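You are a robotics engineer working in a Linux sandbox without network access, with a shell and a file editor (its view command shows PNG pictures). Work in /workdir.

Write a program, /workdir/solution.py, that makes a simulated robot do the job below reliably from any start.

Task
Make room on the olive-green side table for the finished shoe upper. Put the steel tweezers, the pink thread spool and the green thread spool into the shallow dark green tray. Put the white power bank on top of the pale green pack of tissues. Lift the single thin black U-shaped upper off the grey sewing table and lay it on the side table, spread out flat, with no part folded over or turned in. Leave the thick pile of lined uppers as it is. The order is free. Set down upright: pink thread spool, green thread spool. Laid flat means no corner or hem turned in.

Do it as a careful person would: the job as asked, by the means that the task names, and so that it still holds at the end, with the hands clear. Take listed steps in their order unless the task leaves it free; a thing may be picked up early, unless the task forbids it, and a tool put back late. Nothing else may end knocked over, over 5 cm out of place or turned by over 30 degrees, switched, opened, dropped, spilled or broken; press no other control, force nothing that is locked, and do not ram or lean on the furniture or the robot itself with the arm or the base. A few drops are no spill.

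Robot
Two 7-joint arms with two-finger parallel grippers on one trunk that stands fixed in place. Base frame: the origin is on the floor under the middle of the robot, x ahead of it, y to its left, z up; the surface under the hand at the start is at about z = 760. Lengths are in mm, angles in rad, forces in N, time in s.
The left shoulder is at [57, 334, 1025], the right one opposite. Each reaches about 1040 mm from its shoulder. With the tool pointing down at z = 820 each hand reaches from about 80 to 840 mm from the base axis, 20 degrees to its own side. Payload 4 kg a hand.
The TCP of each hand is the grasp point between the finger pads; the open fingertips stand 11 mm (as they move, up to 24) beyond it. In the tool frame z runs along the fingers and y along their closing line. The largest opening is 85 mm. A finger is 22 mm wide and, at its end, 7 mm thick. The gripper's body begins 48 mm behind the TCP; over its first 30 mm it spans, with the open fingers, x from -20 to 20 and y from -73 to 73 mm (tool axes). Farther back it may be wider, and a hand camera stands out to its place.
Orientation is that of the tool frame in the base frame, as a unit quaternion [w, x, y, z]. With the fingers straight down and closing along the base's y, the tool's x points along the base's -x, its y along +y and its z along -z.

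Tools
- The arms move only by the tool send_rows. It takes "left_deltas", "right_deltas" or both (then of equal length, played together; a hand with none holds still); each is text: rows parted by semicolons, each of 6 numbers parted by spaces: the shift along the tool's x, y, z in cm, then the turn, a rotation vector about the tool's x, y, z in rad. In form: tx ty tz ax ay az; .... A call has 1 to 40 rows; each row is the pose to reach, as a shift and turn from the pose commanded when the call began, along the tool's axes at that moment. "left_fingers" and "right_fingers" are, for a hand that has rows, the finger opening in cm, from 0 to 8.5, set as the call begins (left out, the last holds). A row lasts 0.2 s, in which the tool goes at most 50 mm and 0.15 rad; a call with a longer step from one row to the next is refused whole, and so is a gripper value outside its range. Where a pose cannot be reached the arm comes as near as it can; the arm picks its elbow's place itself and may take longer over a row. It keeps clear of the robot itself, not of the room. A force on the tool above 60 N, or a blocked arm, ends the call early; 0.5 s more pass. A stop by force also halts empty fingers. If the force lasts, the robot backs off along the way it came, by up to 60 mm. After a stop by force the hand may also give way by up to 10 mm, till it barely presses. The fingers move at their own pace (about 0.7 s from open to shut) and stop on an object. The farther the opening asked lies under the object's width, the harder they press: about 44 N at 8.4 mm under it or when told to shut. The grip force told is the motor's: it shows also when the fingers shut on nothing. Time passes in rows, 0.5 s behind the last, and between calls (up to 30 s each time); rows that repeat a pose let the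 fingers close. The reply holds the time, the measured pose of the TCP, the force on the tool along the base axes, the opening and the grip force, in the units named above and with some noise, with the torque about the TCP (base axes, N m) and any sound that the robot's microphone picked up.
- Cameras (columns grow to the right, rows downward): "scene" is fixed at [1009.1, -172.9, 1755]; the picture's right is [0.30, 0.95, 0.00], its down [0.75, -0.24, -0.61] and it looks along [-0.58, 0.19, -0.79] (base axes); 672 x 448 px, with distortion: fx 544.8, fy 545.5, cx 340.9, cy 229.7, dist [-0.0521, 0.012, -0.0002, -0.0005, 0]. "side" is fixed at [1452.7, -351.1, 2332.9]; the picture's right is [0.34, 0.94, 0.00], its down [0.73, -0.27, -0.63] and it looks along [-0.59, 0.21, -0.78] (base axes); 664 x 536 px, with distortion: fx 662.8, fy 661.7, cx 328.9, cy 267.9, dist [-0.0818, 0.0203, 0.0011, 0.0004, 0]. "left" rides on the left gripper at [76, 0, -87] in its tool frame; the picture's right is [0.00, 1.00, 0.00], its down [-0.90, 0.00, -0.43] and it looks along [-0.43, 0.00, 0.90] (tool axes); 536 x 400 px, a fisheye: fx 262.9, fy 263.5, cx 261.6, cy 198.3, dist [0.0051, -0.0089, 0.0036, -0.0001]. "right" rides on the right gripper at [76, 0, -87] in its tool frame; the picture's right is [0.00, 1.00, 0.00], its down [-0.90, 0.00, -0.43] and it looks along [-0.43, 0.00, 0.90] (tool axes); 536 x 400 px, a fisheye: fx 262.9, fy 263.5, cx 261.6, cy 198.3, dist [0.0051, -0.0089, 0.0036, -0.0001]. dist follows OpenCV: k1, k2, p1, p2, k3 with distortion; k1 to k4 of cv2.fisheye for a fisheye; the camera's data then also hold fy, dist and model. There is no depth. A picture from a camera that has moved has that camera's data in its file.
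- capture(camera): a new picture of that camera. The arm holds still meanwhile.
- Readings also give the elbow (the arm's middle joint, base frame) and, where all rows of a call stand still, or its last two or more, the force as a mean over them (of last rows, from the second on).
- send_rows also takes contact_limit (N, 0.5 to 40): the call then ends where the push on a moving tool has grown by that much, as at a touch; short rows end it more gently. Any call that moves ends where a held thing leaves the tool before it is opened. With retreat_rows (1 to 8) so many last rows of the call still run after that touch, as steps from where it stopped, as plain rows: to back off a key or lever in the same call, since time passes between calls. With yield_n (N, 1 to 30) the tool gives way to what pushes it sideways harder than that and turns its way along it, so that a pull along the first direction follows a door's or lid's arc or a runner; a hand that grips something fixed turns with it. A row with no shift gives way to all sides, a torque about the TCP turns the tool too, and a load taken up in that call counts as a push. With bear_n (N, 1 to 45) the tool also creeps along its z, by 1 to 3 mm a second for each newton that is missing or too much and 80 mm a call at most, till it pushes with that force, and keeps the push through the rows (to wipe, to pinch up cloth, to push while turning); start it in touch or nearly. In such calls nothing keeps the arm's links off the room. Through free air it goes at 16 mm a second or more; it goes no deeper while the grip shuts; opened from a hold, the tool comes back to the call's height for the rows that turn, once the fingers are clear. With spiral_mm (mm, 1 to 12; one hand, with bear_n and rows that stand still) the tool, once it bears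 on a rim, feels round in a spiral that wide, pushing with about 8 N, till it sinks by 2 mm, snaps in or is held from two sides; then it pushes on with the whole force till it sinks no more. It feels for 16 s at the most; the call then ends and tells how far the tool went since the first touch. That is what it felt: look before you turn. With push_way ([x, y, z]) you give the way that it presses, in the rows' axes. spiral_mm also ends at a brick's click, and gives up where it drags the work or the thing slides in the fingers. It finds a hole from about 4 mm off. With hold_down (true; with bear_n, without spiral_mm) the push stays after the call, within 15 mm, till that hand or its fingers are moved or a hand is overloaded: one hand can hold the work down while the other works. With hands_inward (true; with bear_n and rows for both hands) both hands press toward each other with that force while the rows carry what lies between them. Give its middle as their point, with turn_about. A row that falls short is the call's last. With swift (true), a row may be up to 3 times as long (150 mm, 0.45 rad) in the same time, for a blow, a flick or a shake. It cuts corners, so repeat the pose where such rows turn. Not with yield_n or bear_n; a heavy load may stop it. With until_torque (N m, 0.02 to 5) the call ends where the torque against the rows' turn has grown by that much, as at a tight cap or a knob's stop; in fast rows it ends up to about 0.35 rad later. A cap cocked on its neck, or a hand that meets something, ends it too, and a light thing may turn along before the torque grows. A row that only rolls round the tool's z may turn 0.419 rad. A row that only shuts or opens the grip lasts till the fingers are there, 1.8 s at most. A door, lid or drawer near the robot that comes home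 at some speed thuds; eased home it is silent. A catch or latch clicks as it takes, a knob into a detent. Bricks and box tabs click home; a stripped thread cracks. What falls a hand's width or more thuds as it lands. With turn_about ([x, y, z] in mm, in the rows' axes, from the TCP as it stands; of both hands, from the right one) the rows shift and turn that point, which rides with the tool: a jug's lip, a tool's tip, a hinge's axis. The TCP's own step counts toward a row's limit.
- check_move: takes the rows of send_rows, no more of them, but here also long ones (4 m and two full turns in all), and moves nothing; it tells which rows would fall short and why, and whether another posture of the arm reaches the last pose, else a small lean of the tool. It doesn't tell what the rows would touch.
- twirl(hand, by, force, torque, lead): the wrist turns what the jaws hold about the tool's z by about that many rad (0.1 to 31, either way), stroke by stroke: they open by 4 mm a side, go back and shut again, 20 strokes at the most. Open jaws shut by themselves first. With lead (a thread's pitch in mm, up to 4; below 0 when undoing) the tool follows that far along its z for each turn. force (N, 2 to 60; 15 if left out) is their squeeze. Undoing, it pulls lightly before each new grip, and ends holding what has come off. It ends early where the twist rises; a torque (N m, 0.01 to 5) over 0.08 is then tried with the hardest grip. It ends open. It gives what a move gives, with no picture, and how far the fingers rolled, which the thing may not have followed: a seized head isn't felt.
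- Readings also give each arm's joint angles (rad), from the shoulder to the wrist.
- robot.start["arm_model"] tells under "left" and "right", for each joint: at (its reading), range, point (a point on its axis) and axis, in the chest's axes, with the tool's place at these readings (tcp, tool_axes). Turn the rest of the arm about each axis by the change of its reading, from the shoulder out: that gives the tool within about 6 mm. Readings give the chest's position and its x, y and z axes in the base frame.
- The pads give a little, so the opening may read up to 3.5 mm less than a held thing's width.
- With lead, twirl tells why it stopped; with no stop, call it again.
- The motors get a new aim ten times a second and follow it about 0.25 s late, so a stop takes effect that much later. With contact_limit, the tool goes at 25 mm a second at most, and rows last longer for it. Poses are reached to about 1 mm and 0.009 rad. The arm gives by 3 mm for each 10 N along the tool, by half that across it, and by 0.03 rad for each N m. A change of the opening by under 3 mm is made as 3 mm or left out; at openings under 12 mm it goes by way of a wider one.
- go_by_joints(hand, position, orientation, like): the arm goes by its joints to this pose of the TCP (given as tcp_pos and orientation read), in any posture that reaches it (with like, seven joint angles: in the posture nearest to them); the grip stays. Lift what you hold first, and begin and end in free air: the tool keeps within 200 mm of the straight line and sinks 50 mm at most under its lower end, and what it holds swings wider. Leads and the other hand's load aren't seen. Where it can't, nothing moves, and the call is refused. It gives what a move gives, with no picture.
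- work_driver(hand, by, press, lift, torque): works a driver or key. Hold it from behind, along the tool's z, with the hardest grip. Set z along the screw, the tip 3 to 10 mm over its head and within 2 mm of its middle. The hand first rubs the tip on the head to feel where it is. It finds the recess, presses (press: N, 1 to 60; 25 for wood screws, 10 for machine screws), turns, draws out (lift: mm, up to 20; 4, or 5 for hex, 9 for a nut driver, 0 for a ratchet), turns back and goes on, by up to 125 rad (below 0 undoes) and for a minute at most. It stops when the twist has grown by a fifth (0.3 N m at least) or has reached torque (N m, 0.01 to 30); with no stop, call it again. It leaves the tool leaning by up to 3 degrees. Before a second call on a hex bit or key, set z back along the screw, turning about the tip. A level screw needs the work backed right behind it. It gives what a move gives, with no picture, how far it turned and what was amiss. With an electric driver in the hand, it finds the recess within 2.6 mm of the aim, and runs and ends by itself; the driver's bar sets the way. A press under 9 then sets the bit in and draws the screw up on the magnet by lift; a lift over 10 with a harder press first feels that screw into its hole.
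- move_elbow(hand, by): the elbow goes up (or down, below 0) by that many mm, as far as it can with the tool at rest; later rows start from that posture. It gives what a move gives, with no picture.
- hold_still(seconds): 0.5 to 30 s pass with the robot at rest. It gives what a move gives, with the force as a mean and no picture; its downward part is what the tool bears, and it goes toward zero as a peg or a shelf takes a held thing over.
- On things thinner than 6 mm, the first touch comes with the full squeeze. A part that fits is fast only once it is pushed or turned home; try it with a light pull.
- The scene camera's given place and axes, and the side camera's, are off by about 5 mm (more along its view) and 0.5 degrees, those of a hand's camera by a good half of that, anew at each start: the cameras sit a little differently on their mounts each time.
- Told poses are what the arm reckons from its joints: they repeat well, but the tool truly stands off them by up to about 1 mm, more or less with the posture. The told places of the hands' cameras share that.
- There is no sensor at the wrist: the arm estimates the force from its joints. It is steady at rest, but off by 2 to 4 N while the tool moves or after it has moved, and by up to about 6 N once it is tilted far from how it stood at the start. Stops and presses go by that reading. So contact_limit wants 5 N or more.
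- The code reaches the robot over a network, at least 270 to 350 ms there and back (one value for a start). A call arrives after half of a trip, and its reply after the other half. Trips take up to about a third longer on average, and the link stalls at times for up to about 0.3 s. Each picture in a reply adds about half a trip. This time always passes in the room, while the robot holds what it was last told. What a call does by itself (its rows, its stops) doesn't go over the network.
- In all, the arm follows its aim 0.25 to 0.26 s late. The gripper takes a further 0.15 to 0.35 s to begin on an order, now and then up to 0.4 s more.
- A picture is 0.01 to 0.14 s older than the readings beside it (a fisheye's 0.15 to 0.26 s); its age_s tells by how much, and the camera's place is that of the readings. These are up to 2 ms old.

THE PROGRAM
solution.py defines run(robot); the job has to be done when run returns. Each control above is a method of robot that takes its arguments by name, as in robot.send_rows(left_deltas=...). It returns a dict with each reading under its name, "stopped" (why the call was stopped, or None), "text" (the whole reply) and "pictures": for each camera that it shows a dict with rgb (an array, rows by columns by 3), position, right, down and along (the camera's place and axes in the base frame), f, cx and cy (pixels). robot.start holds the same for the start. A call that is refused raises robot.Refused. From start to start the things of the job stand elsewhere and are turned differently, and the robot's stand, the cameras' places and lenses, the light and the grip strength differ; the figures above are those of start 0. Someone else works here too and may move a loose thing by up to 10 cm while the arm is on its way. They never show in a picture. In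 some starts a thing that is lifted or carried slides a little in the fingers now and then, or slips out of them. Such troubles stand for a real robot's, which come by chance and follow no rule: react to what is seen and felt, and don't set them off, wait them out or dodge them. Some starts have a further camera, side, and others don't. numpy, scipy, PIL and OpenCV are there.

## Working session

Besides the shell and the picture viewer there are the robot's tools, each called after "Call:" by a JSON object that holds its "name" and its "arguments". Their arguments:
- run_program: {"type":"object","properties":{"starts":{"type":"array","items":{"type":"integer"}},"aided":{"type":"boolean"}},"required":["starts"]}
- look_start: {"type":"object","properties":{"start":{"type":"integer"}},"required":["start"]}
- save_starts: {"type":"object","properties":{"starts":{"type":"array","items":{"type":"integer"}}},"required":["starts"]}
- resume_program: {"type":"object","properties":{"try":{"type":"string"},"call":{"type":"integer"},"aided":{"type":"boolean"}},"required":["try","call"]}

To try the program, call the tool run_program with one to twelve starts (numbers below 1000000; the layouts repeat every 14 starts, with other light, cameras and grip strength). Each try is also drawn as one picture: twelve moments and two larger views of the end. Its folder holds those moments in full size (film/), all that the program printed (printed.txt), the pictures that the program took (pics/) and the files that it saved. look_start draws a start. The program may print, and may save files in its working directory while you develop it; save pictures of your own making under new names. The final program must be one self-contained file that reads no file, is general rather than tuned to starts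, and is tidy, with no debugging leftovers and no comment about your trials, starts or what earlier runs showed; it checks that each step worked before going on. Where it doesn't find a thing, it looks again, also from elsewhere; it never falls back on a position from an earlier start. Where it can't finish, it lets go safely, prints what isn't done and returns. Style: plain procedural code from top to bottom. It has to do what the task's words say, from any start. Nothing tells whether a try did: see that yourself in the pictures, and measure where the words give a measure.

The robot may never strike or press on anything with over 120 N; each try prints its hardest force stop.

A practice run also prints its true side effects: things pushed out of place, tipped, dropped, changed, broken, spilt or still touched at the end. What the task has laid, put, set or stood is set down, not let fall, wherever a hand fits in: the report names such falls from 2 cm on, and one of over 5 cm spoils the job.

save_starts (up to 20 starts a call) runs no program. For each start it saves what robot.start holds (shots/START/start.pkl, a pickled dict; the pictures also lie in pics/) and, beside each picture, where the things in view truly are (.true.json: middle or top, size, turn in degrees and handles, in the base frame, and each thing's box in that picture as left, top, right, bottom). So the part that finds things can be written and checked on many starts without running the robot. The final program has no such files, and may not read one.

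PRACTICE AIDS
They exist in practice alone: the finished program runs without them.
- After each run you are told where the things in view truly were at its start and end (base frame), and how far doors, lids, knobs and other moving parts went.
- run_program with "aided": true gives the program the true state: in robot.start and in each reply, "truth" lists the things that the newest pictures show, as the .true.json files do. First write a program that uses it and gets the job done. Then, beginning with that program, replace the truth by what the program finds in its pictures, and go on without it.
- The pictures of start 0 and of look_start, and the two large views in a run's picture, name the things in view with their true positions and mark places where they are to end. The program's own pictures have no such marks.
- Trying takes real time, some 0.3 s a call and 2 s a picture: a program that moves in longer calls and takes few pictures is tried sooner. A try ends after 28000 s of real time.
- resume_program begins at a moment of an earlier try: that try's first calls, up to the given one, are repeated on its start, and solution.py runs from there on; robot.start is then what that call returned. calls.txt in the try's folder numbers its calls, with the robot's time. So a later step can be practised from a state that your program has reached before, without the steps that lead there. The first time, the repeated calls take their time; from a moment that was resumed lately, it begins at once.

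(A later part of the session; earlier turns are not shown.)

Call:
{"name": "run_program", "arguments": {"starts": [100,101,102,103,104,105,106,107,108,109,110,111]}}

```text
start 100: the program ran to its end; ended at 323 s after 117 calls; force stops 0; side effects: none; picture: runs/028_start100/film.png
truly, at the start (base frame, mm): tweezers middle [614.0, 154.0, 764.0], turned -157.0 degrees; bobbin tray middle [431.0, -253.0, 765.0], turned -80.0 degrees; thread spool middle [615.0, 654.0, 781.0], turned 147.0 degrees; thread spool middle [500.0, 216.0, 781.0], turned 54.0 degrees; power bank middle [502.0, 474.0, 770.0], turned 0.0 degrees; pack of tissues middle [571.0, -356.0, 772.0], turned 3.0 degrees; shoe upper middle [674.0, -67.0, 762.0], its own corners [[563.0, -3.0, 762.0], [559.0, -158.0, 762.0], [827.0, -166.0, 762.0], [731.0, 107.0, 762.0]], 100% lying open; side table top [570.0, 450.0, 760.0], turned -90.0 degrees
truly, at the end (base frame, mm): tweezers middle [409.0, -258.0, 768.0], turned 101.0 degrees; bobbin tray middle [430.0, -253.0, 765.0], turned -80.0 degrees; thread spool middle [442.0, -216.0, 785.0], turned 155.0 degrees; thread spool middle [455.0, -286.0, 785.0], turned 39.0 degrees; power bank middle [574.0, -357.0, 794.0], turned -87.0 degrees; pack of tissues middle [571.0, -356.0, 772.0], turned 3.0 degrees; shoe upper middle [572.0, 456.0, 762.0], its own corners [[472.0, 377.0, 762.0], [610.0, 315.0, 762.0], [725.0, 558.0, 762.0], [431.0, 573.0, 762.0]], 100% lying open; side table top [570.0, 450.0, 760.0], turned -90.0 degrees; pre-tension nut middle [463.0, -575.0, 980.0], turned to 135.0 degrees (shut 0.0, open 270.0); foot pressure screw middle [548.0, -537.0, 1019.0], turned to 135.0 degrees (shut 0.0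, open 270.0); tension nut middle [470.0, -574.0, 877.0], turned to 135.0 degrees (shut 0.0, open 270.0); winder spindle middle [550.0, -725.0, 996.0], turned to 0.0 degrees (shut 0.0, open 360.0); winder latch middle [533.0, -762.0, 1003.0], turned to 0.0 degrees (shut 0.0, open 48.0); foot lifter middle [589.0, -520.0, 862.0], turned to -0.0 degrees (shut 0.0, open 80.0); stitch length dial middle [459.0, -762.0, 892.0], turned to 90.0 degrees (shut 0.0, open 180.0); seam key middle [556.0, -825.0, 1025.0], slid to -0.0 (shut 0.0, open 3.0)
truly, parts that move: foot pressure screw turns from 0 (shut) to 270 (open) degrees: 135 at the start, 135 to 135 on the way, 135 at the end; pre-tension nut turns from 0 (shut) to 270 (open) degrees: 135 at the start, 135 to 135 on the way, 135 at the end; foot lifter turns from 0 (shut) to 80 (open) degrees: -0 at the start, -0 to -0 on the way, -0 at the end; tension nut turns from 0 (shut) to 270 (open) degrees: 135 at the start, 135 to 135 on the way, 135 at the end; needle bar slides from 0 (shut) to 31 (open) mm: 0 at the start, 0 to 0 on the way, 0 at the end; slide plate slides from 0 (shut) to 45 (open) mm: -0 at the start, -0 to -0 on the way, -0 at the end; presser foot slides from 0 (shut) to 13 (open) mm: -0 at the start, -0 to -0 on the way, -0 at the end; take-up lever turns from 0 (shut) to 45 (open) degrees: 0 at the start, 0 to 0 on the way, 0 at the end
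All done.

start 101: the program ran to its end; ended at 395 s after 161 calls; force stops 0; side effects: none; picture: runs/028_start101/film.png
truly, at the start (base frame, mm): tweezers middle [279.0, 143.0, 764.0], turned -129.0 degrees; bobbin tray middle [304.0, -99.0, 765.0], turned -178.0 degrees; thread spool middle [419.0, 542.0, 781.0], turned 60.0 degrees; thread spool middle [358.0, 522.0, 781.0], turned -108.0 degrees; power bank middle [494.0, 371.0, 770.0], turned 74.0 degrees; pack of tissues middle [331.0, -322.0, 772.0], turned 90.0 degrees; shoe upper middle [574.0, -66.0, 762.0], its own corners [[463.0, -3.0, 762.0], [459.0, -158.0, 762.0], [727.0, -166.0, 762.0], [631.0, 107.0, 762.0]], 100% lying open; side table top [470.0, 450.0, 760.0], turned -90.0 degrees
truly, at the end (base frame, mm): tweezers middle [300.0, -77.0, 768.0], turned -179.0 degrees; bobbin tray middle [304.0, -99.0, 765.0], turned -178.0 degrees; thread spool middle [339.0, -117.0, 785.0], turned 59.0 degrees; thread spool middle [270.0, -118.0, 785.0], turned -129.0 degrees; power bank middle [330.0, -329.0, 794.0], turned 0.0 degrees; pack of tissues middle [331.0, -322.0, 772.0], turned 90.0 degrees; shoe upper middle [476.0, 460.0, 762.0], its own corners [[376.0, 380.0, 762.0], [512.0, 319.0, 762.0], [629.0, 561.0, 762.0], [333.0, 576.0, 762.0]], 100% lying open; side table top [470.0, 450.0, 760.0], turned -90.0 degrees; foot pressure screw middle [448.0, -537.0, 1019.0], turned to 135.0 degrees (shut 0.0, open 270.0); pre-tension nut middle [363.0, -575.0, 980.0], turned to 135.0 degrees (shut 0.0, open 270.0); winder spindle middle [450.0, -725.0, 996.0], turned to 0.0 degrees (shut 0.0, open 360.0); winder latch middle [433.0, -762.0, 1003.0], turned to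 0.0 degrees (shut 0.0, open 48.0); foot lifter middle [489.0, -520.0, 862.0], turned to -0.0 degrees (shut 0.0, open 80.0); seam key middle [456.0, -825.0, 1025.0], slid to -0.0 (shut 0.0, open 3.0); presser foot middle [439.0, -538.0, 784.0], slid to -0.0 (shut 0.0, open 13.0); tack key middle [456.0, -864.0, 1025.0], slid to -0.0 (shut 0.0, open 3.0)
truly, parts that move: foot pressure screw turns from 0 (shut) to 270 (open) degrees: 135 at the start, 135 to 135 on the way, 135 at the end; pre-tension nut turns from 0 (shut) to 270 (open) degrees: 135 at the start, 135 to 135 on the way, 135 at the end; foot lifter turns from 0 (shut) to 80 (open) degrees: -0 at the start, -0 to -0 on the way, -0 at the end; tension nut turns from 0 (shut) to 270 (open) degrees: 135 at the start, 135 to 135 on the way, 135 at the end; slide plate slides from 0 (shut) to 45 (open) mm: -0 at the start, -0 to -0 on the way, -0 at the end; presser foot slides from 0 (shut) to 13 (open) mm: -0 at the start, -0 to -0 on the way, -0 at the end; needle bar slides from 0 (shut) to 31 (open) mm: 0 at the start, 0 to 0 on the way, 0 at the end; stitch length dial turns from 0 (shut) to 180 (open) degrees: 90 at the start, 90 to 90 on the way, 90 at the end
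All done.

start 102: the program ran to its end; ended at 268 s after 104 calls; force stops 0; side effects: none; picture: runs/028_start102/film.png
truly, at the start (base frame, mm): tweezers middle [438.0, 439.0, 764.0], turned -91.0 degrees; bobbin tray middle [383.0, -306.0, 765.0], turned -128.0 degrees; thread spool middle [517.0, 184.0, 781.0], turned -69.0 degrees; thread spool middle [493.0, 343.0, 781.0], turned -178.0 degrees; power bank middle [432.0, 171.0, 770.0], turned -91.0 degrees; pack of tissues middle [486.0, -508.0, 772.0], turned -75.0 degrees; shoe upper middle [674.0, -167.0, 762.0], its own corners [[563.0, -103.0, 762.0], [559.0, -258.0, 762.0], [827.0, -266.0, 762.0], [731.0, 7.0, 762.0]], 100% lying open; side table top [570.0, 350.0, 760.0], turned -90.0 degrees
truly, at the end (base frame, mm): tweezers middle [364.0, -294.0, 768.0], turned -129.0 degrees; bobbin tray middle [383.0, -306.0, 765.0], turned -128.0 degrees; thread spool middle [416.0, -289.0, 785.0], turned -81.0 degrees; thread spool middle [375.0, -346.0, 785.0], turned 117.0 degrees; power bank middle [481.0, -498.0, 794.0], turned -74.0 degrees; pack of tissues middle [486.0, -508.0, 772.0], turned -75.0 degrees; shoe upper middle [572.0, 348.0, 762.0], its own corners [[470.0, 272.0, 762.0], [604.0, 207.0, 762.0], [730.0, 443.0, 762.0], [434.0, 469.0, 762.0]], 100% lying open; side table top [570.0, 350.0, 760.0], turned -90.0 degrees; foot pressure screw middle [548.0, -637.0, 1019.0], turned to 135.0 degrees (shut 0.0, open 270.0); take-up lever middle [490.0, -647.0, 969.0], turned to 0.0 degrees (shut 0.0, open 45.0); pre-tension nut middle [463.0, -675.0, 980.0], turned to 135.0 degrees (shut 0.0, open 270.0); tension nut middle [470.0, -674.0, 877.0], turned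 to 135.0 degrees (shut 0.0, open 270.0); foot lifter middle [589.0, -620.0, 862.0], turned to -0.0 degrees (shut 0.0, open 80.0); winder spindle middle [550.0, -825.0, 996.0], turned to 0.0 degrees (shut 0.0, open 360.0); winder latch middle [533.0, -862.0, 1003.0], turned to 0.0 degrees (shut 0.0, open 48.0); presser foot middle [539.0, -638.0, 784.0], slid to -0.0 (shut 0.0, open 13.0)
truly, parts that move: foot pressure screw turns from 0 (shut) to 270 (open) degrees: 135 at the start, 135 to 135 on the way, 135 at the end; pre-tension nut turns from 0 (shut) to 270 (open) degrees: 135 at the start, 135 to 135 on the way, 135 at the end; take-up lever turns from 0 (shut) to 45 (open) degrees: 0 at the start, 0 to 0 on the way, 0 at the end; slide plate slides from 0 (shut) to 45 (open) mm: -0 at the start, -0 to -0 on the way, -0 at the end; foot lifter turns from 0 (shut) to 80 (open) degrees: -0 at the start, -0 to -0 on the way, -0 at the end; presser foot slides from 0 (shut) to 13 (open) mm: -0 at the start, -0 to -0 on the way, -0 at the end; winder spindle turns from 0 (shut) to 360 (open) degrees: 0 at the start, 0 to 0 on the way, 0 at the end; tension nut turns from 0 (shut) to 270 (open) degrees: 135 at the start, 135 to 135 on the way, 135 at the end
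All done.

start 103: the program ran to its end; ended at 315 s after 125 calls; force stops 0; side effects: none; picture: runs/028_start103/film.png
truly, at the start (base frame, mm): tweezers middle [388.0, 203.0, 764.0], turned 151.0 degrees; bobbin tray middle [472.0, -247.0, 765.0], turned 3.0 degrees; thread spool middle [624.0, 181.0, 781.0], turned 37.0 degrees; thread spool middle [766.0, 329.0, 781.0], turned -122.0 degrees; power bank middle [407.0, 436.0, 770.0], turned -119.0 degrees; pack of tissues middle [497.0, -418.0, 772.0], turned -95.0 degrees; shoe upper middle [674.0, -67.0, 762.0], its own corners [[563.0, -3.0, 762.0], [559.0, -158.0, 762.0], [827.0, -166.0, 762.0], [731.0, 107.0, 762.0]], 100% lying open; side table top [570.0, 450.0, 760.0], turned -90.0 degrees
truly, at the end (base frame, mm): tweezers middle [469.0, -225.0, 768.0], turned -177.0 degrees; bobbin tray middle [472.0, -247.0, 765.0], turned 3.0 degrees; thread spool middle [509.0, -265.0, 785.0], turned 14.0 degrees; thread spool middle [441.0, -266.0, 785.0], turned -174.0 degrees; power bank middle [499.0, -413.0, 794.0], turned -5.0 degrees; pack of tissues middle [497.0, -418.0, 772.0], turned -95.0 degrees; shoe upper middle [575.0, 448.0, 762.0], its own corners [[475.0, 368.0, 762.0], [612.0, 307.0, 762.0], [728.0, 549.0, 762.0], [433.0, 564.0, 762.0]], 100% lying open; side table top [570.0, 450.0, 760.0], turned -90.0 degrees; pre-tension nut middle [463.0, -575.0, 980.0], turned to 135.0 degrees (shut 0.0, open 270.0); foot pressure screw middle [548.0, -537.0, 1019.0], turned to 135.0 degrees (shut 0.0, open 270.0); tension nut middle [470.0, -574.0, 877.0], turned to 135.0 degrees (shut 0.0, open 270.0); winder spindle middle [550.0, -725.0, 996.0], turned to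 0.0 degrees (shut 0.0, open 360.0); winder latch middle [533.0, -762.0, 1003.0], turned to 0.0 degrees (shut 0.0, open 48.0); foot lifter middle [589.0, -520.0, 862.0], turned to -0.0 degrees (shut 0.0, open 80.0); stitch length dial middle [459.0, -762.0, 892.0], turned to 90.0 degrees (shut 0.0, open 180.0); presser foot middle [539.0, -538.0, 784.0], slid to -0.0 (shut 0.0, open 13.0)
truly, parts that move: foot pressure screw turns from 0 (shut) to 270 (open) degrees: 135 at the start, 135 to 135 on the way, 135 at the end; pre-tension nut turns from 0 (shut) to 270 (open) degrees: 135 at the start, 135 to 135 on the way, 135 at the end; foot lifter turns from 0 (shut) to 80 (open) degrees: -0 at the start, -0 to -0 on the way, -0 at the end; tension nut turns from 0 (shut) to 270 (open) degrees: 135 at the start, 135 to 135 on the way, 135 at the end; slide plate slides from 0 (shut) to 45 (open) mm: -0 at the start, -0 to -0 on the way, -0 at the end; presser foot slides from 0 (shut) to 13 (open) mm: -0 at the start, -0 to -0 on the way, -0 at the end; take-up lever turns from 0 (shut) to 45 (open) degrees: 0 at the start, 0 to 0 on the way, 0 at the end; needle bar slides from 0 (shut) to 31 (open) mm: 0 at the start, 0 to 0 on the way, 0 at the end
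All done.

start 104: the program ran to its end; ended at 277 s after 109 calls; force stops 0; side effects: none; picture: runs/028_start104/film.png
truly, at the start (base frame, mm): tweezers middle [401.0, 119.0, 764.0], turned -124.0 degrees; bobbin tray middle [305.0, -135.0, 765.0], turned -41.0 degrees; thread spool middle [427.0, 554.0, 781.0], turned 140.0 degrees; thread spool middle [306.0, 377.0, 781.0], turned -50.0 degrees; power bank middle [295.0, 82.0, 770.0], turned 25.0 degrees; pack of tissues middle [264.0, -517.0, 772.0], turned -10.0 degrees; shoe upper middle [574.0, -166.0, 762.0], its own corners [[463.0, -103.0, 762.0], [459.0, -258.0, 762.0], [727.0, -266.0, 762.0], [631.0, 7.0, 762.0]], 100% lying open; side table top [470.0, 350.0, 760.0], turned -90.0 degrees
truly, at the end (base frame, mm): tweezers middle [291.0, -152.0, 768.0], turned 140.0 degrees; bobbin tray middle [305.0, -135.0, 765.0], turned -41.0 degrees; thread spool middle [290.0, -99.0, 785.0], turned 49.0 degrees; thread spool middle [344.0, -146.0, 785.0], turned -59.0 degrees; power bank middle [266.0, -518.0, 794.0], turned 171.0 degrees; pack of tissues middle [264.0, -517.0, 772.0], turned -10.0 degrees; shoe upper middle [477.0, 365.0, 762.0], its own corners [[376.0, 286.0, 762.0], [515.0, 224.0, 762.0], [629.0, 467.0, 762.0], [338.0, 483.0, 762.0]], 100% lying open; side table top [470.0, 350.0, 760.0], turned -90.0 degrees; foot pressure screw middle [448.0, -637.0, 1019.0], turned to 135.0 degrees (shut 0.0, open 270.0); pre-tension nut middle [363.0, -675.0, 980.0], turned to 135.0 degrees (shut 0.0, open 270.0); foot lifter middle [489.0, -620.0, 862.0], turned to -0.0 degrees (shut 0.0, open 80.0); winder spindle middle [450.0, -825.0, 996.0], turned to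 0.0 degrees (shut 0.0, open 360.0); winder latch middle [433.0, -862.0, 1003.0], turned to 0.0 degrees (shut 0.0, open 48.0); presser foot middle [439.0, -638.0, 784.0], slid to -0.0 (shut 0.0, open 13.0); slide plate middle [430.0, -598.0, 760.0], slid to -0.0 (shut 0.0, open 45.0); stitch length dial middle [359.0, -862.0, 892.0], turned to 90.0 degrees (shut 0.0, open 180.0)
truly, parts that move: foot pressure screw turns from 0 (shut) to 270 (open) degrees: 135 at the start, 135 to 135 on the way, 135 at the end; foot lifter turns from 0 (shut) to 80 (open) degrees: -0 at the start, -0 to -0 on the way, -0 at the end; slide plate slides from 0 (shut) to 45 (open) mm: -0 at the start, -0 to -0 on the way, -0 at the end; presser foot slides from 0 (shut) to 13 (open) mm: -0 at the start, -0 to -0 on the way, -0 at the end; pre-tension nut turns from 0 (shut) to 270 (open) degrees: 135 at the start, 135 to 135 on the way, 135 at the end; tension nut turns from 0 (shut) to 270 (open) degrees: 135 at the start, 135 to 135 on the way, 135 at the end; needle bar slides from 0 (shut) to 31 (open) mm: 0 at the start, 0 to 0 on the way, 0 at the end; winder spindle turns from 0 (shut) to 360 (open) degrees: 0 at the start, 0 to 0 on the way, 0 at the end
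All done.

start 105: the program ran to its end; ended at 252 s after 96 calls; force stops 0; side effects: none; picture: runs/028_start105/film.png
truly, at the start (base frame, mm): tweezers middle [508.0, 417.0, 764.0], turned -113.0 degrees; bobbin tray middle [448.0, -55.0, 765.0], turned -2.0 degrees; thread spool middle [668.0, 255.0, 781.0], turned -43.0 degrees; thread spool middle [651.0, 407.0, 781.0], turned 171.0 degrees; power bank middle [412.0, 219.0, 770.0], turned -106.0 degrees; pack of tissues middle [516.0, -291.0, 772.0], turned -47.0 degrees; shoe upper middle [674.0, -66.0, 762.0], its own corners [[563.0, -3.0, 762.0], [559.0, -158.0, 762.0], [827.0, -166.0, 762.0], [731.0, 107.0, 762.0]], 100% lying open; side table top [570.0, 450.0, 760.0], turned -90.0 degrees
truly, at the end (base frame, mm): tweezers middle [446.0, -78.0, 768.0], turned 178.0 degrees; bobbin tray middle [448.0, -55.0, 765.0], turned -2.0 degrees; thread spool middle [413.0, -36.0, 785.0], turned -70.0 degrees; thread spool middle [483.0, -38.0, 785.0], turned 123.0 degrees; power bank middle [516.0, -294.0, 794.0], turned -45.0 degrees; pack of tissues middle [516.0, -291.0, 772.0], turned -47.0 degrees; shoe upper middle [574.0, 451.0, 762.0], its own corners [[474.0, 373.0, 762.0], [611.0, 310.0, 762.0], [728.0, 551.0, 762.0], [434.0, 569.0, 762.0]], 100% lying open; side table top [570.0, 450.0, 760.0], turned -90.0 degrees; pre-tension nut middle [463.0, -575.0, 980.0], turned to 135.0 degrees (shut 0.0, open 270.0); foot pressure screw middle [548.0, -537.0, 1019.0], turned to 135.0 degrees (shut 0.0, open 270.0); tension nut middle [471.0, -574.0, 877.0], turned to 135.0 degrees (shut 0.0, open 270.0); winder spindle middle [550.0, -725.0, 996.0], turned to 0.0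 degrees (shut 0.0, open 360.0); winder latch middle [533.0, -762.0, 1003.0], turned to 0.0 degrees (shut 0.0, open 48.0); foot lifter middle [589.0, -520.0, 862.0], turned to -0.0 degrees (shut 0.0, open 80.0); stitch length dial middle [459.0, -762.0, 892.0], turned to 90.0 degrees (shut 0.0, open 180.0); seam key middle [556.0, -825.0, 1025.0], slid to -0.0 (shut 0.0, open 3.0)
truly, parts that move: foot pressure screw turns from 0 (shut) to 270 (open) degrees: 135 at the start, 135 to 135 on the way, 135 at the end; take-up lever turns from 0 (shut) to 45 (open) degrees: 0 at the start, 0 to 0 on the way, 0 at the end; foot lifter turns from 0 (shut) to 80 (open) degrees: -0 at the start, -0 to -0 on the way, -0 at the end; tension nut turns from 0 (shut) to 270 (open) degrees: 135 at the start, 135 to 135 on the way, 135 at the end; slide plate slides from 0 (shut) to 45 (open) mm: -0 at the start, -0 to -0 on the way, -0 at the end; presser foot slides from 0 (shut) to 13 (open) mm: -0 at the start, -0 to -0 on the way, -0 at the end; pre-tension nut turns from 0 (shut) to 270 (open) degrees: 135 at the start, 135 to 135 on the way, 135 at the end; winder spindle turns from 0 (shut) to 360 (open) degrees: 0 at the start, 0 to 0 on the way, 0 at the end
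All done.

start 106: the program ran to its end; ended at 265 s after 102 calls; force stops 0; side effects: none; picture: runs/028_start106/film.png
truly, at the start (base frame, mm): tweezers middle [641.0, 230.0, 764.0], turned -56.0 degrees; bobbin tray middle [421.0, -80.0, 765.0], turned 147.0 degrees; thread spool middle [455.0, 260.0, 781.0], turned -93.0 degrees; thread spool middle [676.0, 369.0, 781.0], turned -140.0 degrees; power bank middle [366.0, 300.0, 770.0], turned 108.0 degrees; pack of tissues middle [484.0, -455.0, 772.0], turned 114.0 degrees; shoe upper middle [674.0, -117.0, 762.0], its own corners [[563.0, -53.0, 762.0], [559.0, -208.0, 762.0], [827.0, -216.0, 762.0], [731.0, 57.0, 762.0]], 100% lying open; side table top [570.0, 400.0, 760.0], turned -90.0 degrees
truly, at the end (base frame, mm): tweezers middle [415.0, -102.0, 768.0], turned -32.0 degrees; bobbin tray middle [421.0, -80.0, 765.0], turned 148.0 degrees; thread spool middle [402.0, -46.0, 785.0], turned -130.0 degrees; thread spool middle [461.0, -84.0, 785.0], turned -130.0 degrees; power bank middle [480.0, -446.0, 794.0], turned 113.0 degrees; pack of tissues middle [484.0, -455.0, 772.0], turned 114.0 degrees; shoe upper middle [572.0, 397.0, 762.0], its own corners [[472.0, 318.0, 762.0], [611.0, 256.0, 762.0], [724.0, 500.0, 762.0], [430.0, 514.0, 762.0]], 100% lying open; side table top [570.0, 400.0, 760.0], turned -90.0 degrees; pre-tension nut middle [463.0, -625.0, 980.0], turned to 135.0 degrees (shut 0.0, open 270.0); foot pressure screw middle [548.0, -587.0, 1019.0], turned to 135.0 degrees (shut 0.0, open 270.0); winder spindle middle [550.0, -775.0, 996.0], turned to 0.0 degrees (shut 0.0, open 360.0); foot lifter middle [589.0, -570.0, 862.0], turned to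 -0.0 degrees (shut 0.0, open 80.0); winder latch middle [533.0, -812.0, 1003.0], turned to 0.0 degrees (shut 0.0, open 48.0); presser foot middle [539.0, -588.0, 784.0], slid to -0.0 (shut 0.0, open 13.0); stitch length dial middle [459.0, -812.0, 892.0], turned to 90.0 degrees (shut 0.0, open 180.0); slide plate middle [530.0, -548.0, 760.0], slid to -0.0 (shut 0.0, open 45.0)
truly, parts that move: foot pressure screw turns from 0 (shut) to 270 (open) degrees: 135 at the start, 135 to 135 on the way, 135 at the end; pre-tension nut turns from 0 (shut) to 270 (open) degrees: 135 at the start, 135 to 135 on the way, 135 at the end; foot lifter turns from 0 (shut) to 80 (open) degrees: -0 at the start, -0 to -0 on the way, -0 at the end; tension nut turns from 0 (shut) to 270 (open) degrees: 135 at the start, 135 to 135 on the way, 135 at the end; take-up lever turns from 0 (shut) to 45 (open) degrees: 0 at the start, 0 to 0 on the way, 0 at the end; winder spindle turns from 0 (shut) to 360 (open) degrees: 0 at the start, 0 to 0 on the way, 0 at the end; winder latch turns from 0 (shut) to 48 (open) degrees: 0 at the start, 0 to 0 on the way, 0 at the end; presser foot slides from 0 (shut) to 13 (open) mm: -0 at the start, -0 to -0 on the way, -0 at the end
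All done.

start 107: the program ran to its end; ended at 259 s after 100 calls; force stops 0; side effects: none; picture: runs/028_start107/film.png
truly, at the start (base frame, mm): tweezers middle [282.0, 77.0, 764.0], turned 132.0 degrees; bobbin tray middle [336.0, -360.0, 765.0], turned -87.0 degrees; thread spool middle [402.0, 379.0, 781.0], turned -174.0 degrees; thread spool middle [538.0, 70.0, 781.0], turned 5.0 degrees; power bank middle [334.0, 221.0, 770.0], turned -139.0 degrees; pack of tissues middle [411.0, -526.0, 772.0], turned -90.0 degrees; shoe upper middle [574.0, -166.0, 762.0], its own corners [[463.0, -103.0, 762.0], [459.0, -258.0, 762.0], [727.0, -266.0, 762.0], [631.0, 7.0, 762.0]], 100% lying open; side table top [470.0, 350.0, 760.0], turned -90.0 degrees; foot pressure screw middle [448.0, -637.0, 1019.0], turned to 135.0 degrees (shut 0.0, open 270.0)
truly, at the end (base frame, mm): tweezers middle [314.0, -360.0, 768.0], turned 93.0 degrees; bobbin tray middle [336.0, -360.0, 765.0], turned -87.0 degrees; thread spool middle [352.0, -327.0, 785.0], turned 113.0 degrees; thread spool middle [357.0, -395.0, 785.0], turned -46.0 degrees; power bank middle [413.0, -520.0, 794.0], turned 1.0 degrees; pack of tissues middle [411.0, -526.0, 772.0], turned -90.0 degrees; shoe upper middle [477.0, 348.0, 762.0], its own corners [[378.0, 267.0, 762.0], [518.0, 208.0, 762.0], [626.0, 454.0, 762.0], [335.0, 463.0, 762.0]], 100% lying open; side table top [470.0, 350.0, 760.0], turned -90.0 degrees; foot pressure screw middle [448.0, -637.0, 1019.0], turned to 135.0 degrees (shut 0.0, open 270.0); pre-tension nut middle [363.0, -675.0, 980.0], turned to 135.0 degrees (shut 0.0, open 270.0); foot lifter middle [489.0, -620.0, 862.0], turned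 to -0.0 degrees (shut 0.0, open 80.0); winder spindle middle [450.0, -825.0, 996.0], turned to 0.0 degrees (shut 0.0, open 360.0); winder latch middle [433.0, -862.0, 1003.0], turned to 0.0 degrees (shut 0.0, open 48.0); presser foot middle [439.0, -638.0, 784.0], slid to -0.0 (shut 0.0, open 13.0); slide plate middle [430.0, -598.0, 760.0], slid to 0.0 (shut 0.0, open 45.0); stitch length dial middle [359.0, -862.0, 892.0], turned to 90.0 degrees (shut 0.0, open 180.0)
truly, parts that move: foot pressure screw turns from 0 (shut) to 270 (open) degrees: 135 at the start, 135 to 135 on the way, 135 at the end; foot lifter turns from 0 (shut) to 80 (open) degrees: -0 at the start, -0 to -0 on the way, -0 at the end; slide plate slides from 0 (shut) to 45 (open) mm: 0 at the start, 0 to 0 on the way, 0 at the end; presser foot slides from 0 (shut) to 13 (open) mm: -0 at the start, -0 to -0 on the way, -0 at the end; pre-tension nut turns from 0 (shut) to 270 (open) degrees: 135 at the start, 135 to 135 on the way, 135 at the end; take-up lever turns from 0 (shut) to 45 (open) degrees: 0 at the start, 0 to 0 on the way, 0 at the end; needle bar slides from 0 (shut) to 31 (open) mm: 0 at the start, 0 to 0 on the way, 0 at the end; winder spindle turns from 0 (shut) to 360 (open) degrees: 0 at the start, 0 to 0 on the way, 0 at the end
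All done.

start 108: the program ran to its end; ended at 318 s after 131 calls; force stops 0; side effects: none; picture: runs/028_start108/film.png
truly, at the start (base frame, mm): tweezers middle [404.0, 316.0, 764.0], turned 103.0 degrees; bobbin tray middle [321.0, -87.0, 765.0], turned -100.0 degrees; thread spool middle [529.0, 502.0, 781.0], turned -74.0 degrees; thread spool middle [616.0, 476.0, 781.0], turned -157.0 degrees; power bank middle [371.0, 450.0, 770.0], turned 135.0 degrees; pack of tissues middle [372.0, -312.0, 772.0], turned -177.0 degrees; shoe upper middle [624.0, -117.0, 762.0], its own corners [[513.0, -53.0, 762.0], [509.0, -208.0, 762.0], [777.0, -216.0, 762.0], [681.0, 57.0, 762.0]], 100% lying open; side table top [520.0, 400.0, 760.0], turned -90.0 degrees
truly, at the end (base frame, mm): tweezers middle [299.0, -82.0, 768.0], turned 80.0 degrees; bobbin tray middle [321.0, -87.0, 765.0], turned -100.0 degrees; thread spool middle [344.0, -57.0, 785.0], turned -58.0 degrees; thread spool middle [334.0, -124.0, 785.0], turned -168.0 degrees; power bank middle [372.0, -313.0, 794.0], turned 3.0 degrees; pack of tissues middle [372.0, -312.0, 772.0], turned -177.0 degrees; shoe upper middle [542.0, 365.0, 762.0], its own corners [[414.0, 370.0, 762.0], [480.0, 234.0, 762.0], [724.0, 344.0, 762.0], [509.0, 542.0, 762.0]], 100% lying open; side table top [520.0, 400.0, 760.0], turned -90.0 degrees; foot pressure screw middle [498.0, -587.0, 1019.0], turned to 135.0 degrees (shut 0.0, open 270.0); pre-tension nut middle [413.0, -625.0, 980.0], turned to 135.0 degrees (shut 0.0, open 270.0); winder spindle middle [500.0, -775.0, 996.0], turned to 0.0 degrees (shut 0.0, open 360.0); foot lifter middle [539.0, -570.0, 862.0], turned to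 -0.0 degrees (shut 0.0, open 80.0); winder latch middle [483.0, -812.0, 1003.0], turned to 0.0 degrees (shut 0.0, open 48.0); presser foot middle [489.0, -588.0, 784.0], slid to -0.0 (shut 0.0, open 13.0); stitch length dial middle [409.0, -812.0, 892.0], turned to 90.0 degrees (shut 0.0, open 180.0); slide plate middle [480.0, -548.0, 760.0], slid to -0.0 (shut 0.0, open 45.0)
truly, parts that move: foot pressure screw turns from 0 (shut) to 270 (open) degrees: 135 at the start, 135 to 135 on the way, 135 at the end; pre-tension nut turns from 0 (shut) to 270 (open) degrees: 135 at the start, 135 to 135 on the way, 135 at the end; foot lifter turns from 0 (shut) to 80 (open) degrees: -0 at the start, -0 to -0 on the way, -0 at the end; needle bar slides from 0 (shut) to 31 (open) mm: 0 at the start, 0 to 0 on the way, 0 at the end; take-up lever turns from 0 (shut) to 45 (open) degrees: 0 at the start, 0 to 0 on the way, 0 at the end; tension nut turns from 0 (shut) to 270 (open) degrees: 135 at the start, 135 to 135 on the way, 135 at the end; winder spindle turns from 0 (shut) to 360 (open) degrees: 0 at the start, 0 to 0 on the way, 0 at the end; winder latch turns from 0 (shut) to 48 (open) degrees: 0 at the start, 0 to 0 on the way, 0 at the end
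All done.

start 109: the program ran to its end; ended at 331 s after 128 calls; force stops 0; side effects: none; picture: runs/028_start109/film.png
truly, at the start (base frame, mm): tweezers middle [491.0, 132.0, 764.0], turned -135.0 degrees; bobbin tray middle [408.0, -196.0, 765.0], turned -112.0 degrees; thread spool middle [384.0, 404.0, 781.0], turned 22.0 degrees; thread spool middle [453.0, 310.0, 781.0], turned 61.0 degrees; power bank middle [350.0, 196.0, 770.0], turned -102.0 degrees; pack of tissues middle [398.0, -397.0, 772.0], turned 118.0 degrees; shoe upper middle [674.0, -117.0, 762.0], its own corners [[563.0, -53.0, 762.0], [559.0, -208.0, 762.0], [827.0, -216.0, 762.0], [731.0, 57.0, 762.0]], 100% lying open; side table top [570.0, 400.0, 760.0], turned -90.0 degrees
truly, at the end (base frame, mm): tweezers middle [385.0, -187.0, 768.0], turned -113.0 degrees; bobbin tray middle [407.0, -196.0, 765.0], turned -112.0 degrees; thread spool middle [436.0, -170.0, 785.0], turned -170.0 degrees; thread spool middle [411.0, -236.0, 785.0], turned 66.0 degrees; power bank middle [399.0, -401.0, 794.0], turned -58.0 degrees; pack of tissues middle [398.0, -397.0, 772.0], turned 118.0 degrees; shoe upper middle [572.0, 406.0, 762.0], its own corners [[471.0, 328.0, 762.0], [607.0, 265.0, 762.0], [726.0, 506.0, 762.0], [432.0, 525.0, 762.0]], 100% lying open; side table top [570.0, 400.0, 760.0], turned -90.0 degrees; pre-tension nut middle [463.0, -625.0, 980.0], turned to 135.0 degrees (shut 0.0, open 270.0); foot pressure screw middle [548.0, -587.0, 1019.0], turned to 135.0 degrees (shut 0.0, open 270.0); winder spindle middle [550.0, -775.0, 996.0], turned to 0.0 degrees (shut 0.0, open 360.0); foot lifter middle [589.0, -570.0, 862.0], turned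 to -0.0 degrees (shut 0.0, open 80.0); winder latch middle [533.0, -812.0, 1003.0], turned to 0.0 degrees (shut 0.0, open 48.0); presser foot middle [539.0, -588.0, 784.0], slid to -0.0 (shut 0.0, open 13.0); stitch length dial middle [459.0, -812.0, 892.0], turned to 90.0 degrees (shut 0.0, open 180.0); slide plate middle [530.0, -548.0, 760.0], slid to -0.0 (shut 0.0, open 45.0)
truly, parts that move: foot pressure screw turns from 0 (shut) to 270 (open) degrees: 135 at the start, 135 to 135 on the way, 135 at the end; pre-tension nut turns from 0 (shut) to 270 (open) degrees: 135 at the start, 135 to 135 on the way, 135 at the end; foot lifter turns from 0 (shut) to 80 (open) degrees: -0 at the start, -0 to -0 on the way, -0 at the end; tension nut turns from 0 (shut) to 270 (open) degrees: 135 at the start, 135 to 135 on the way, 135 at the end; take-up lever turns from 0 (shut) to 45 (open) degrees: 0 at the start, 0 to 0 on the way, 0 at the end; slide plate slides from 0 (shut) to 45 (open) mm: -0 at the start, -0 to -0 on the way, -0 at the end; presser foot slides from 0 (shut) to 13 (open) mm: -0 at the start, -0 to -0 on the way, -0 at the end; needle bar slides from 0 (shut) to 31 (open) mm: 0 at the start, 0 to 0 on the way, 0 at the end
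All done.

start 110: the program ran to its end; ended at 261 s after 100 calls; force stops 0; side effects: none; picture: runs/028_start110/film.png
truly, at the start (base frame, mm): tweezers middle [318.0, 72.0, 764.0], turned -72.0 degrees; bobbin tray middle [375.0, -299.0, 765.0], turned -15.0 degrees; thread spool middle [623.0, 316.0, 781.0], turned 83.0 degrees; thread spool middle [561.0, 343.0, 781.0], turned -2.0 degrees; power bank middle [332.0, 314.0, 770.0], turned -26.0 degrees; pack of tissues middle [396.0, -437.0, 772.0], turned -88.0 degrees; shoe upper middle [624.0, -117.0, 762.0], its own corners [[513.0, -53.0, 762.0], [509.0, -208.0, 762.0], [777.0, -216.0, 762.0], [681.0, 57.0, 762.0]], 100% lying open; side table top [520.0, 400.0, 760.0], turned -90.0 degrees
truly, at the end (base frame, mm): tweezers middle [374.0, -322.0, 768.0], turned 165.0 degrees; bobbin tray middle [375.0, -299.0, 765.0], turned -15.0 degrees; thread spool middle [348.0, -273.0, 785.0], turned 20.0 degrees; thread spool middle [414.0, -292.0, 785.0], turned -3.0 degrees; power bank middle [396.0, -441.0, 794.0], turned -85.0 degrees; pack of tissues middle [396.0, -437.0, 772.0], turned -88.0 degrees; shoe upper middle [527.0, 398.0, 762.0], its own corners [[427.0, 318.0, 762.0], [566.0, 257.0, 762.0], [678.0, 501.0, 762.0], [385.0, 514.0, 762.0]], 100% lying open; side table top [520.0, 400.0, 760.0], turned -90.0 degrees; foot pressure screw middle [498.0, -587.0, 1019.0], turned to 135.0 degrees (shut 0.0, open 270.0); pre-tension nut middle [413.0, -625.0, 980.0], turned to 135.0 degrees (shut 0.0, open 270.0); winder spindle middle [500.0, -775.0, 996.0], turned to 0.0 degrees (shut 0.0, open 360.0); foot lifter middle [539.0, -570.0, 862.0], turned to -0.0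 degrees (shut 0.0, open 80.0); winder latch middle [483.0, -812.0, 1003.0], turned to 0.0 degrees (shut 0.0, open 48.0); presser foot middle [489.0, -588.0, 784.0], slid to -0.0 (shut 0.0, open 13.0); stitch length dial middle [409.0, -812.0, 892.0], turned to 90.0 degrees (shut 0.0, open 180.0); slide plate middle [480.0, -548.0, 760.0], slid to -0.0 (shut 0.0, open 45.0)
truly, parts that move: foot pressure screw turns from 0 (shut) to 270 (open) degrees: 135 at the start, 135 to 135 on the way, 135 at the end; pre-tension nut turns from 0 (shut) to 270 (open) degrees: 135 at the start, 135 to 135 on the way, 135 at the end; foot lifter turns from 0 (shut) to 80 (open) degrees: -0 at the start, -0 to -0 on the way, -0 at the end; tension nut turns from 0 (shut) to 270 (open) degrees: 135 at the start, 135 to 135 on the way, 135 at the end; take-up lever turns from 0 (shut) to 45 (open) degrees: 0 at the start, 0 to 0 on the way, 0 at the end; slide plate slides from 0 (shut) to 45 (open) mm: -0 at the start, -0 to -0 on the way, -0 at the end; presser foot slides from 0 (shut) to 13 (open) mm: -0 at the start, -0 to -0 on the way, -0 at the end; needle bar slides from 0 (shut) to 31 (open) mm: 0 at the start, 0 to 0 on the way, 0 at the end
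All done.

start 111: the program ran to its end; ended at 313 s after 124 calls; force stops 0; side effects: none; picture: runs/028_start111/film.png
truly, at the start (base frame, mm): tweezers middle [413.0, 196.0, 764.0], turned -69.0 degrees; bobbin tray middle [348.0, -214.0, 765.0], turned -159.0 degrees; thread spool middle [503.0, 490.0, 781.0], turned 24.0 degrees; thread spool middle [550.0, 414.0, 781.0], turned -150.0 degrees; power bank middle [300.0, 130.0, 770.0], turned -153.0 degrees; pack of tissues middle [374.0, -411.0, 772.0], turned -114.0 degrees; shoe upper middle [624.0, -117.0, 762.0], its own corners [[513.0, -53.0, 762.0], [509.0, -208.0, 762.0], [777.0, -216.0, 762.0], [681.0, 57.0, 762.0]], 100% lying open; side table top [520.0, 400.0, 760.0], turned -90.0 degrees
truly, at the end (base frame, mm): tweezers middle [340.0, -193.0, 768.0], turned 22.0 degrees; bobbin tray middle [348.0, -214.0, 765.0], turned -159.0 degrees; thread spool middle [387.0, -220.0, 785.0], turned -54.0 degrees; thread spool middle [322.0, -245.0, 785.0], turned 141.0 degrees; power bank middle [373.0, -411.0, 794.0], turned 66.0 degrees; pack of tissues middle [374.0, -411.0, 772.0], turned -114.0 degrees; shoe upper middle [524.0, 412.0, 762.0], its own corners [[425.0, 332.0, 762.0], [561.0, 271.0, 762.0], [678.0, 513.0, 762.0], [382.0, 528.0, 762.0]], 100% lying open; side table top [520.0, 400.0, 760.0], turned -90.0 degrees; foot pressure screw middle [498.0, -587.0, 1019.0], turned to 135.0 degrees (shut 0.0, open 270.0); pre-tension nut middle [413.0, -625.0, 980.0], turned to 135.0 degrees (shut 0.0, open 270.0); winder spindle middle [500.0, -775.0, 996.0], turned to 0.0 degrees (shut 0.0, open 360.0); foot lifter middle [539.0, -570.0, 862.0], turned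 to -0.0 degrees (shut 0.0, open 80.0); winder latch middle [483.0, -812.0, 1003.0], turned to 0.0 degrees (shut 0.0, open 48.0); presser foot middle [489.0, -588.0, 784.0], slid to -0.0 (shut 0.0, open 13.0); stitch length dial middle [409.0, -812.0, 892.0], turned to 90.0 degrees (shut 0.0, open 180.0); slide plate middle [480.0, -548.0, 760.0], slid to -0.0 (shut 0.0, open 45.0)
truly, parts that move: foot pressure screw turns from 0 (shut) to 270 (open) degrees: 135 at the start, 135 to 135 on the way, 135 at the end; pre-tension nut turns from 0 (shut) to 270 (open) degrees: 135 at the start, 135 to 135 on the way, 135 at the end; foot lifter turns from 0 (shut) to 80 (open) degrees: -0 at the start, -0 to -0 on the way, -0 at the end; tension nut turns from 0 (shut) to 270 (open) degrees: 135 at the start, 135 to 135 on the way, 135 at the end; take-up lever turns from 0 (shut) to 45 (open) degrees: 0 at the start, 0 to 0 on the way, 0 at the end; slide plate slides from 0 (shut) to 45 (open) mm: -0 at the start, -0 to -0 on the way, -0 at the end; presser foot slides from 0 (shut) to 13 (open) mm: -0 at the start, -0 to -0 on the way, -0 at the end; needle bar slides from 0 (shut) to 31 (open) mm: 0 at the start, 0 to 0 on the way, 0 at the end
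All done.
```

```bash
cd /workdir; ls runs/028_start108 runs/028_start108/film; head -c 1500 runs/028_start108/calls.txt; echo; for s in 100 101 102 103 104 105 106 107 108 109 110 111; do echo "== $s: $(grep -c 'left the tool' runs/028_start$s/calls.txt)"; done
```

```text
runs/028_start108:
calls.txt
film
film.png
pics
printed.txt
solution.py

runs/028_start108/film:
00_0s.png
01_22s.png
02_57s.png
03_78s.png
04_99s.png
05_118s.png
06_133s.png
07_158s.png
08_191s.png
09_226s.png
10_270s.png
11_318s.png
1 8.0 s go_by_joints
2 16.5 s go_by_joints
3 18.1 s send_rows
4 18.3 s capture
5 18.8 s capture
6 21.1 s send_rows
7 21.4 s capture
8 21.9 s capture
9 45.3 s send_rows
10 48.1 s send_rows
11 48.4 s capture
12 51.3 s send_rows
13 54.2 s send_rows
14 56.9 s send_rows
15 58.9 s send_rows
16 64.3 s send_rows
17 66.3 s send_rows
18 66.6 s capture
19 68.6 s send_rows
20 72.2 s send_rows
21 73.9 s send_rows
22 76.1 s send_rows
23 77.7 s send_rows
24 78.0 s capture
25 83.1 s send_rows
26 83.4 s capture
27 85.9 s send_rows
28 90.2 s send_rows
29 91.4 s send_rows
30 93.0 s send_rows
31 94.9 s send_rows
32 98.9 s send_rows
33 99.2 s capture
34 101.3 s send_rows
35 105.4 s send_rows
36 107.0 s send_rows
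37 109.4 s send_rows
38 111.8 s send_rows
39 112.1 s capture
40 117.7 s send_rows
41 118.0 s capture
42 120.3 s send_rows
43 123.3 s send_rows
44 125.5 s send_rows
45 126.7 s send_rows
46 128.5 s send_rows
47 130.7 s send_rows
48 132.9 s send_rows
49 133.2 s capture
50 135.5 s send_rows
51 135.8 s capture
52 138.2 s send_rows
53 141.1 s send_rows
54 142.7 s send_rows
55 144.7 s send_rows
56 150.1 s send_rows
57 150.3 s capture
58 152.6 s send_rows
59 156.8 s send_rows
60 158.4 s send_rows
61 160.6 s send_rows
62 162.8 s send_rows
63 163.1 s capture
64 168.4 s send_rows
65 168.7 s capture
66 171.2 s send_rows
67 174.2 s send_rows
68 176.0 s send_rows
69 177.9 s send_rows
70 183.1 s send_rows
71 184.7 s send_rows
72 185.0 s capture
73 187.1 s send_rows
74 191.3 s send_rows
75 192.9 s send_r
== 100: 0
== 101: 0
== 102: 0
== 103: 0
== 104: 0
== 105: 0
== 106: 0
== 107: 0
== 108: 0
== 109: 0
== 110: 0
== 111: 0
```

View /workdir/runs/028_start108/film.png

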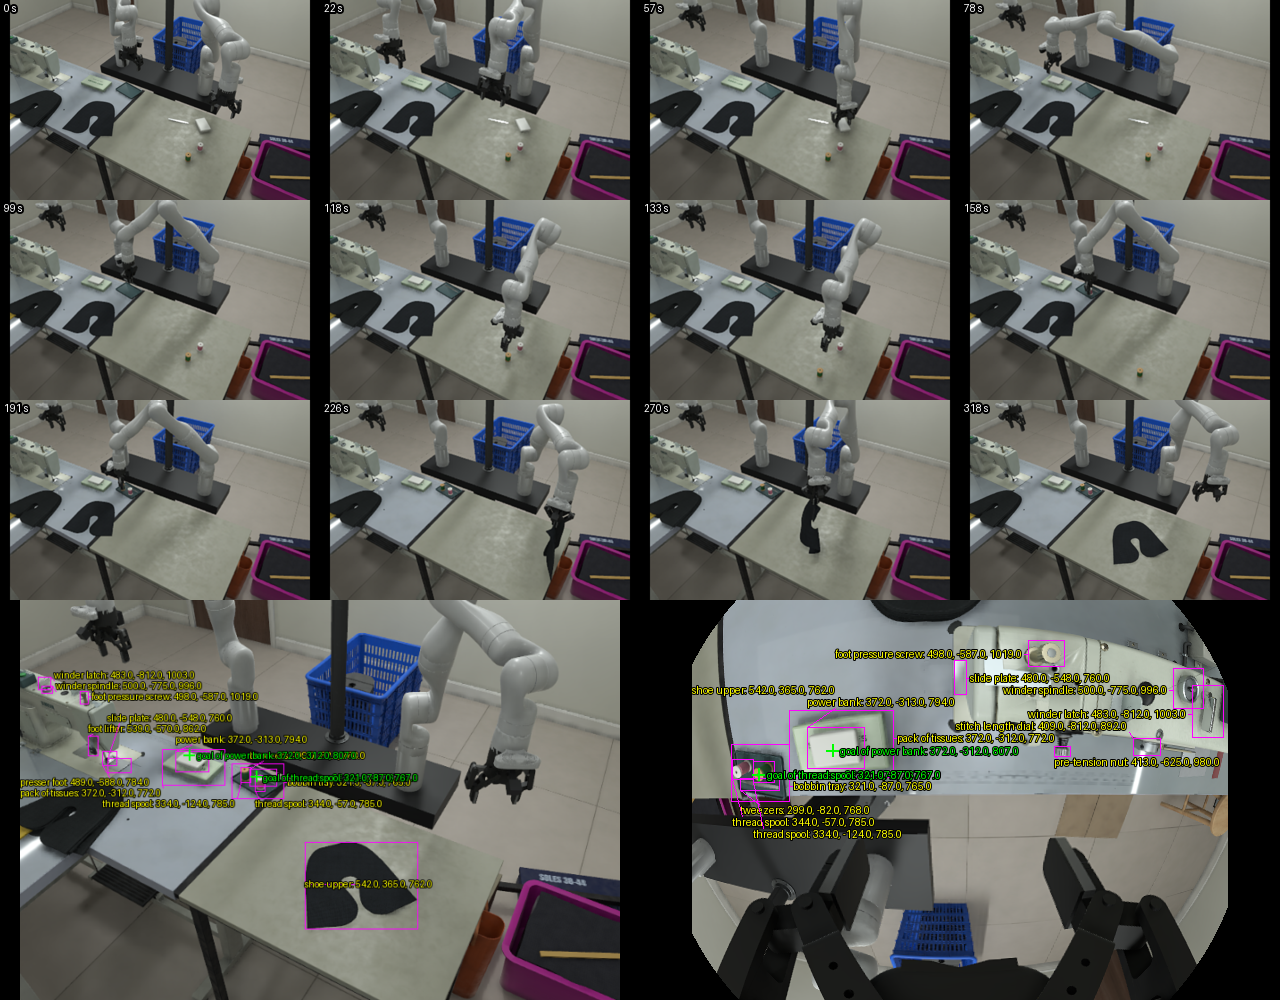

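```bash
cd /workdir; ls runs/028_start108/pics | head -8; cat runs/028_start108/pics/$(ls runs/028_start108/pics | grep json | sed -n 8p) | head -c 700; cat > dev/cs.py <<'EOF'
# cs.py RUN start... : contact sheet of the program's own pictures (from the close looks on)
import sys,glob,cv2,numpy as np,os
rows=[]
for s in sys.argv[2:]:
    fs=sorted(f for f in glob.glob('/workdir/runs/%s_start%s/pics/*.png'%(sys.argv[1],s)) if 'left' in f or 'right' in f)[6:]
    ims=[]
    for f in fs:
        im=cv2.resize(cv2.imread(f)[20:340,68:468],(200,160),interpolation=cv2.INTER_AREA)
        cv2.putText(im,'%s %s'%(s,os.path.basename(f)[:5]),(2,12),0,0.4,(0,255,255),1);ims.append(im)
    while len(ims)%9: ims.append(np.zeros_like(ims[0]))
    rows+=[np.hstack(ims[i:i+9]) for i in range(0,len(ims),9)]
cv2.imwrite('/workdir/dev/m.png',np.vstack(rows))
EOF
python dev/cs.py 028 101 108
```

```text
000_left.json
000_left.png
000_right.json
000_right.png
000_scene.json
000_scene.png
000_side.json
000_side.png
{"position": [658.2, -200.1, 1188.7], "right": [-0.0006, -1.0, 0.0007], "down": [-0.9693, 0.0007, 0.2459], "along": [-0.2459, -0.0006, -0.9693], "f": 262.9, "cx": 261.6, "cy": 198.3, "fy": 263.5, "dist": [0.0051, -0.0089, 0.0036, -0.0001], "model": "fisheye", "age_s": 0.255}
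```

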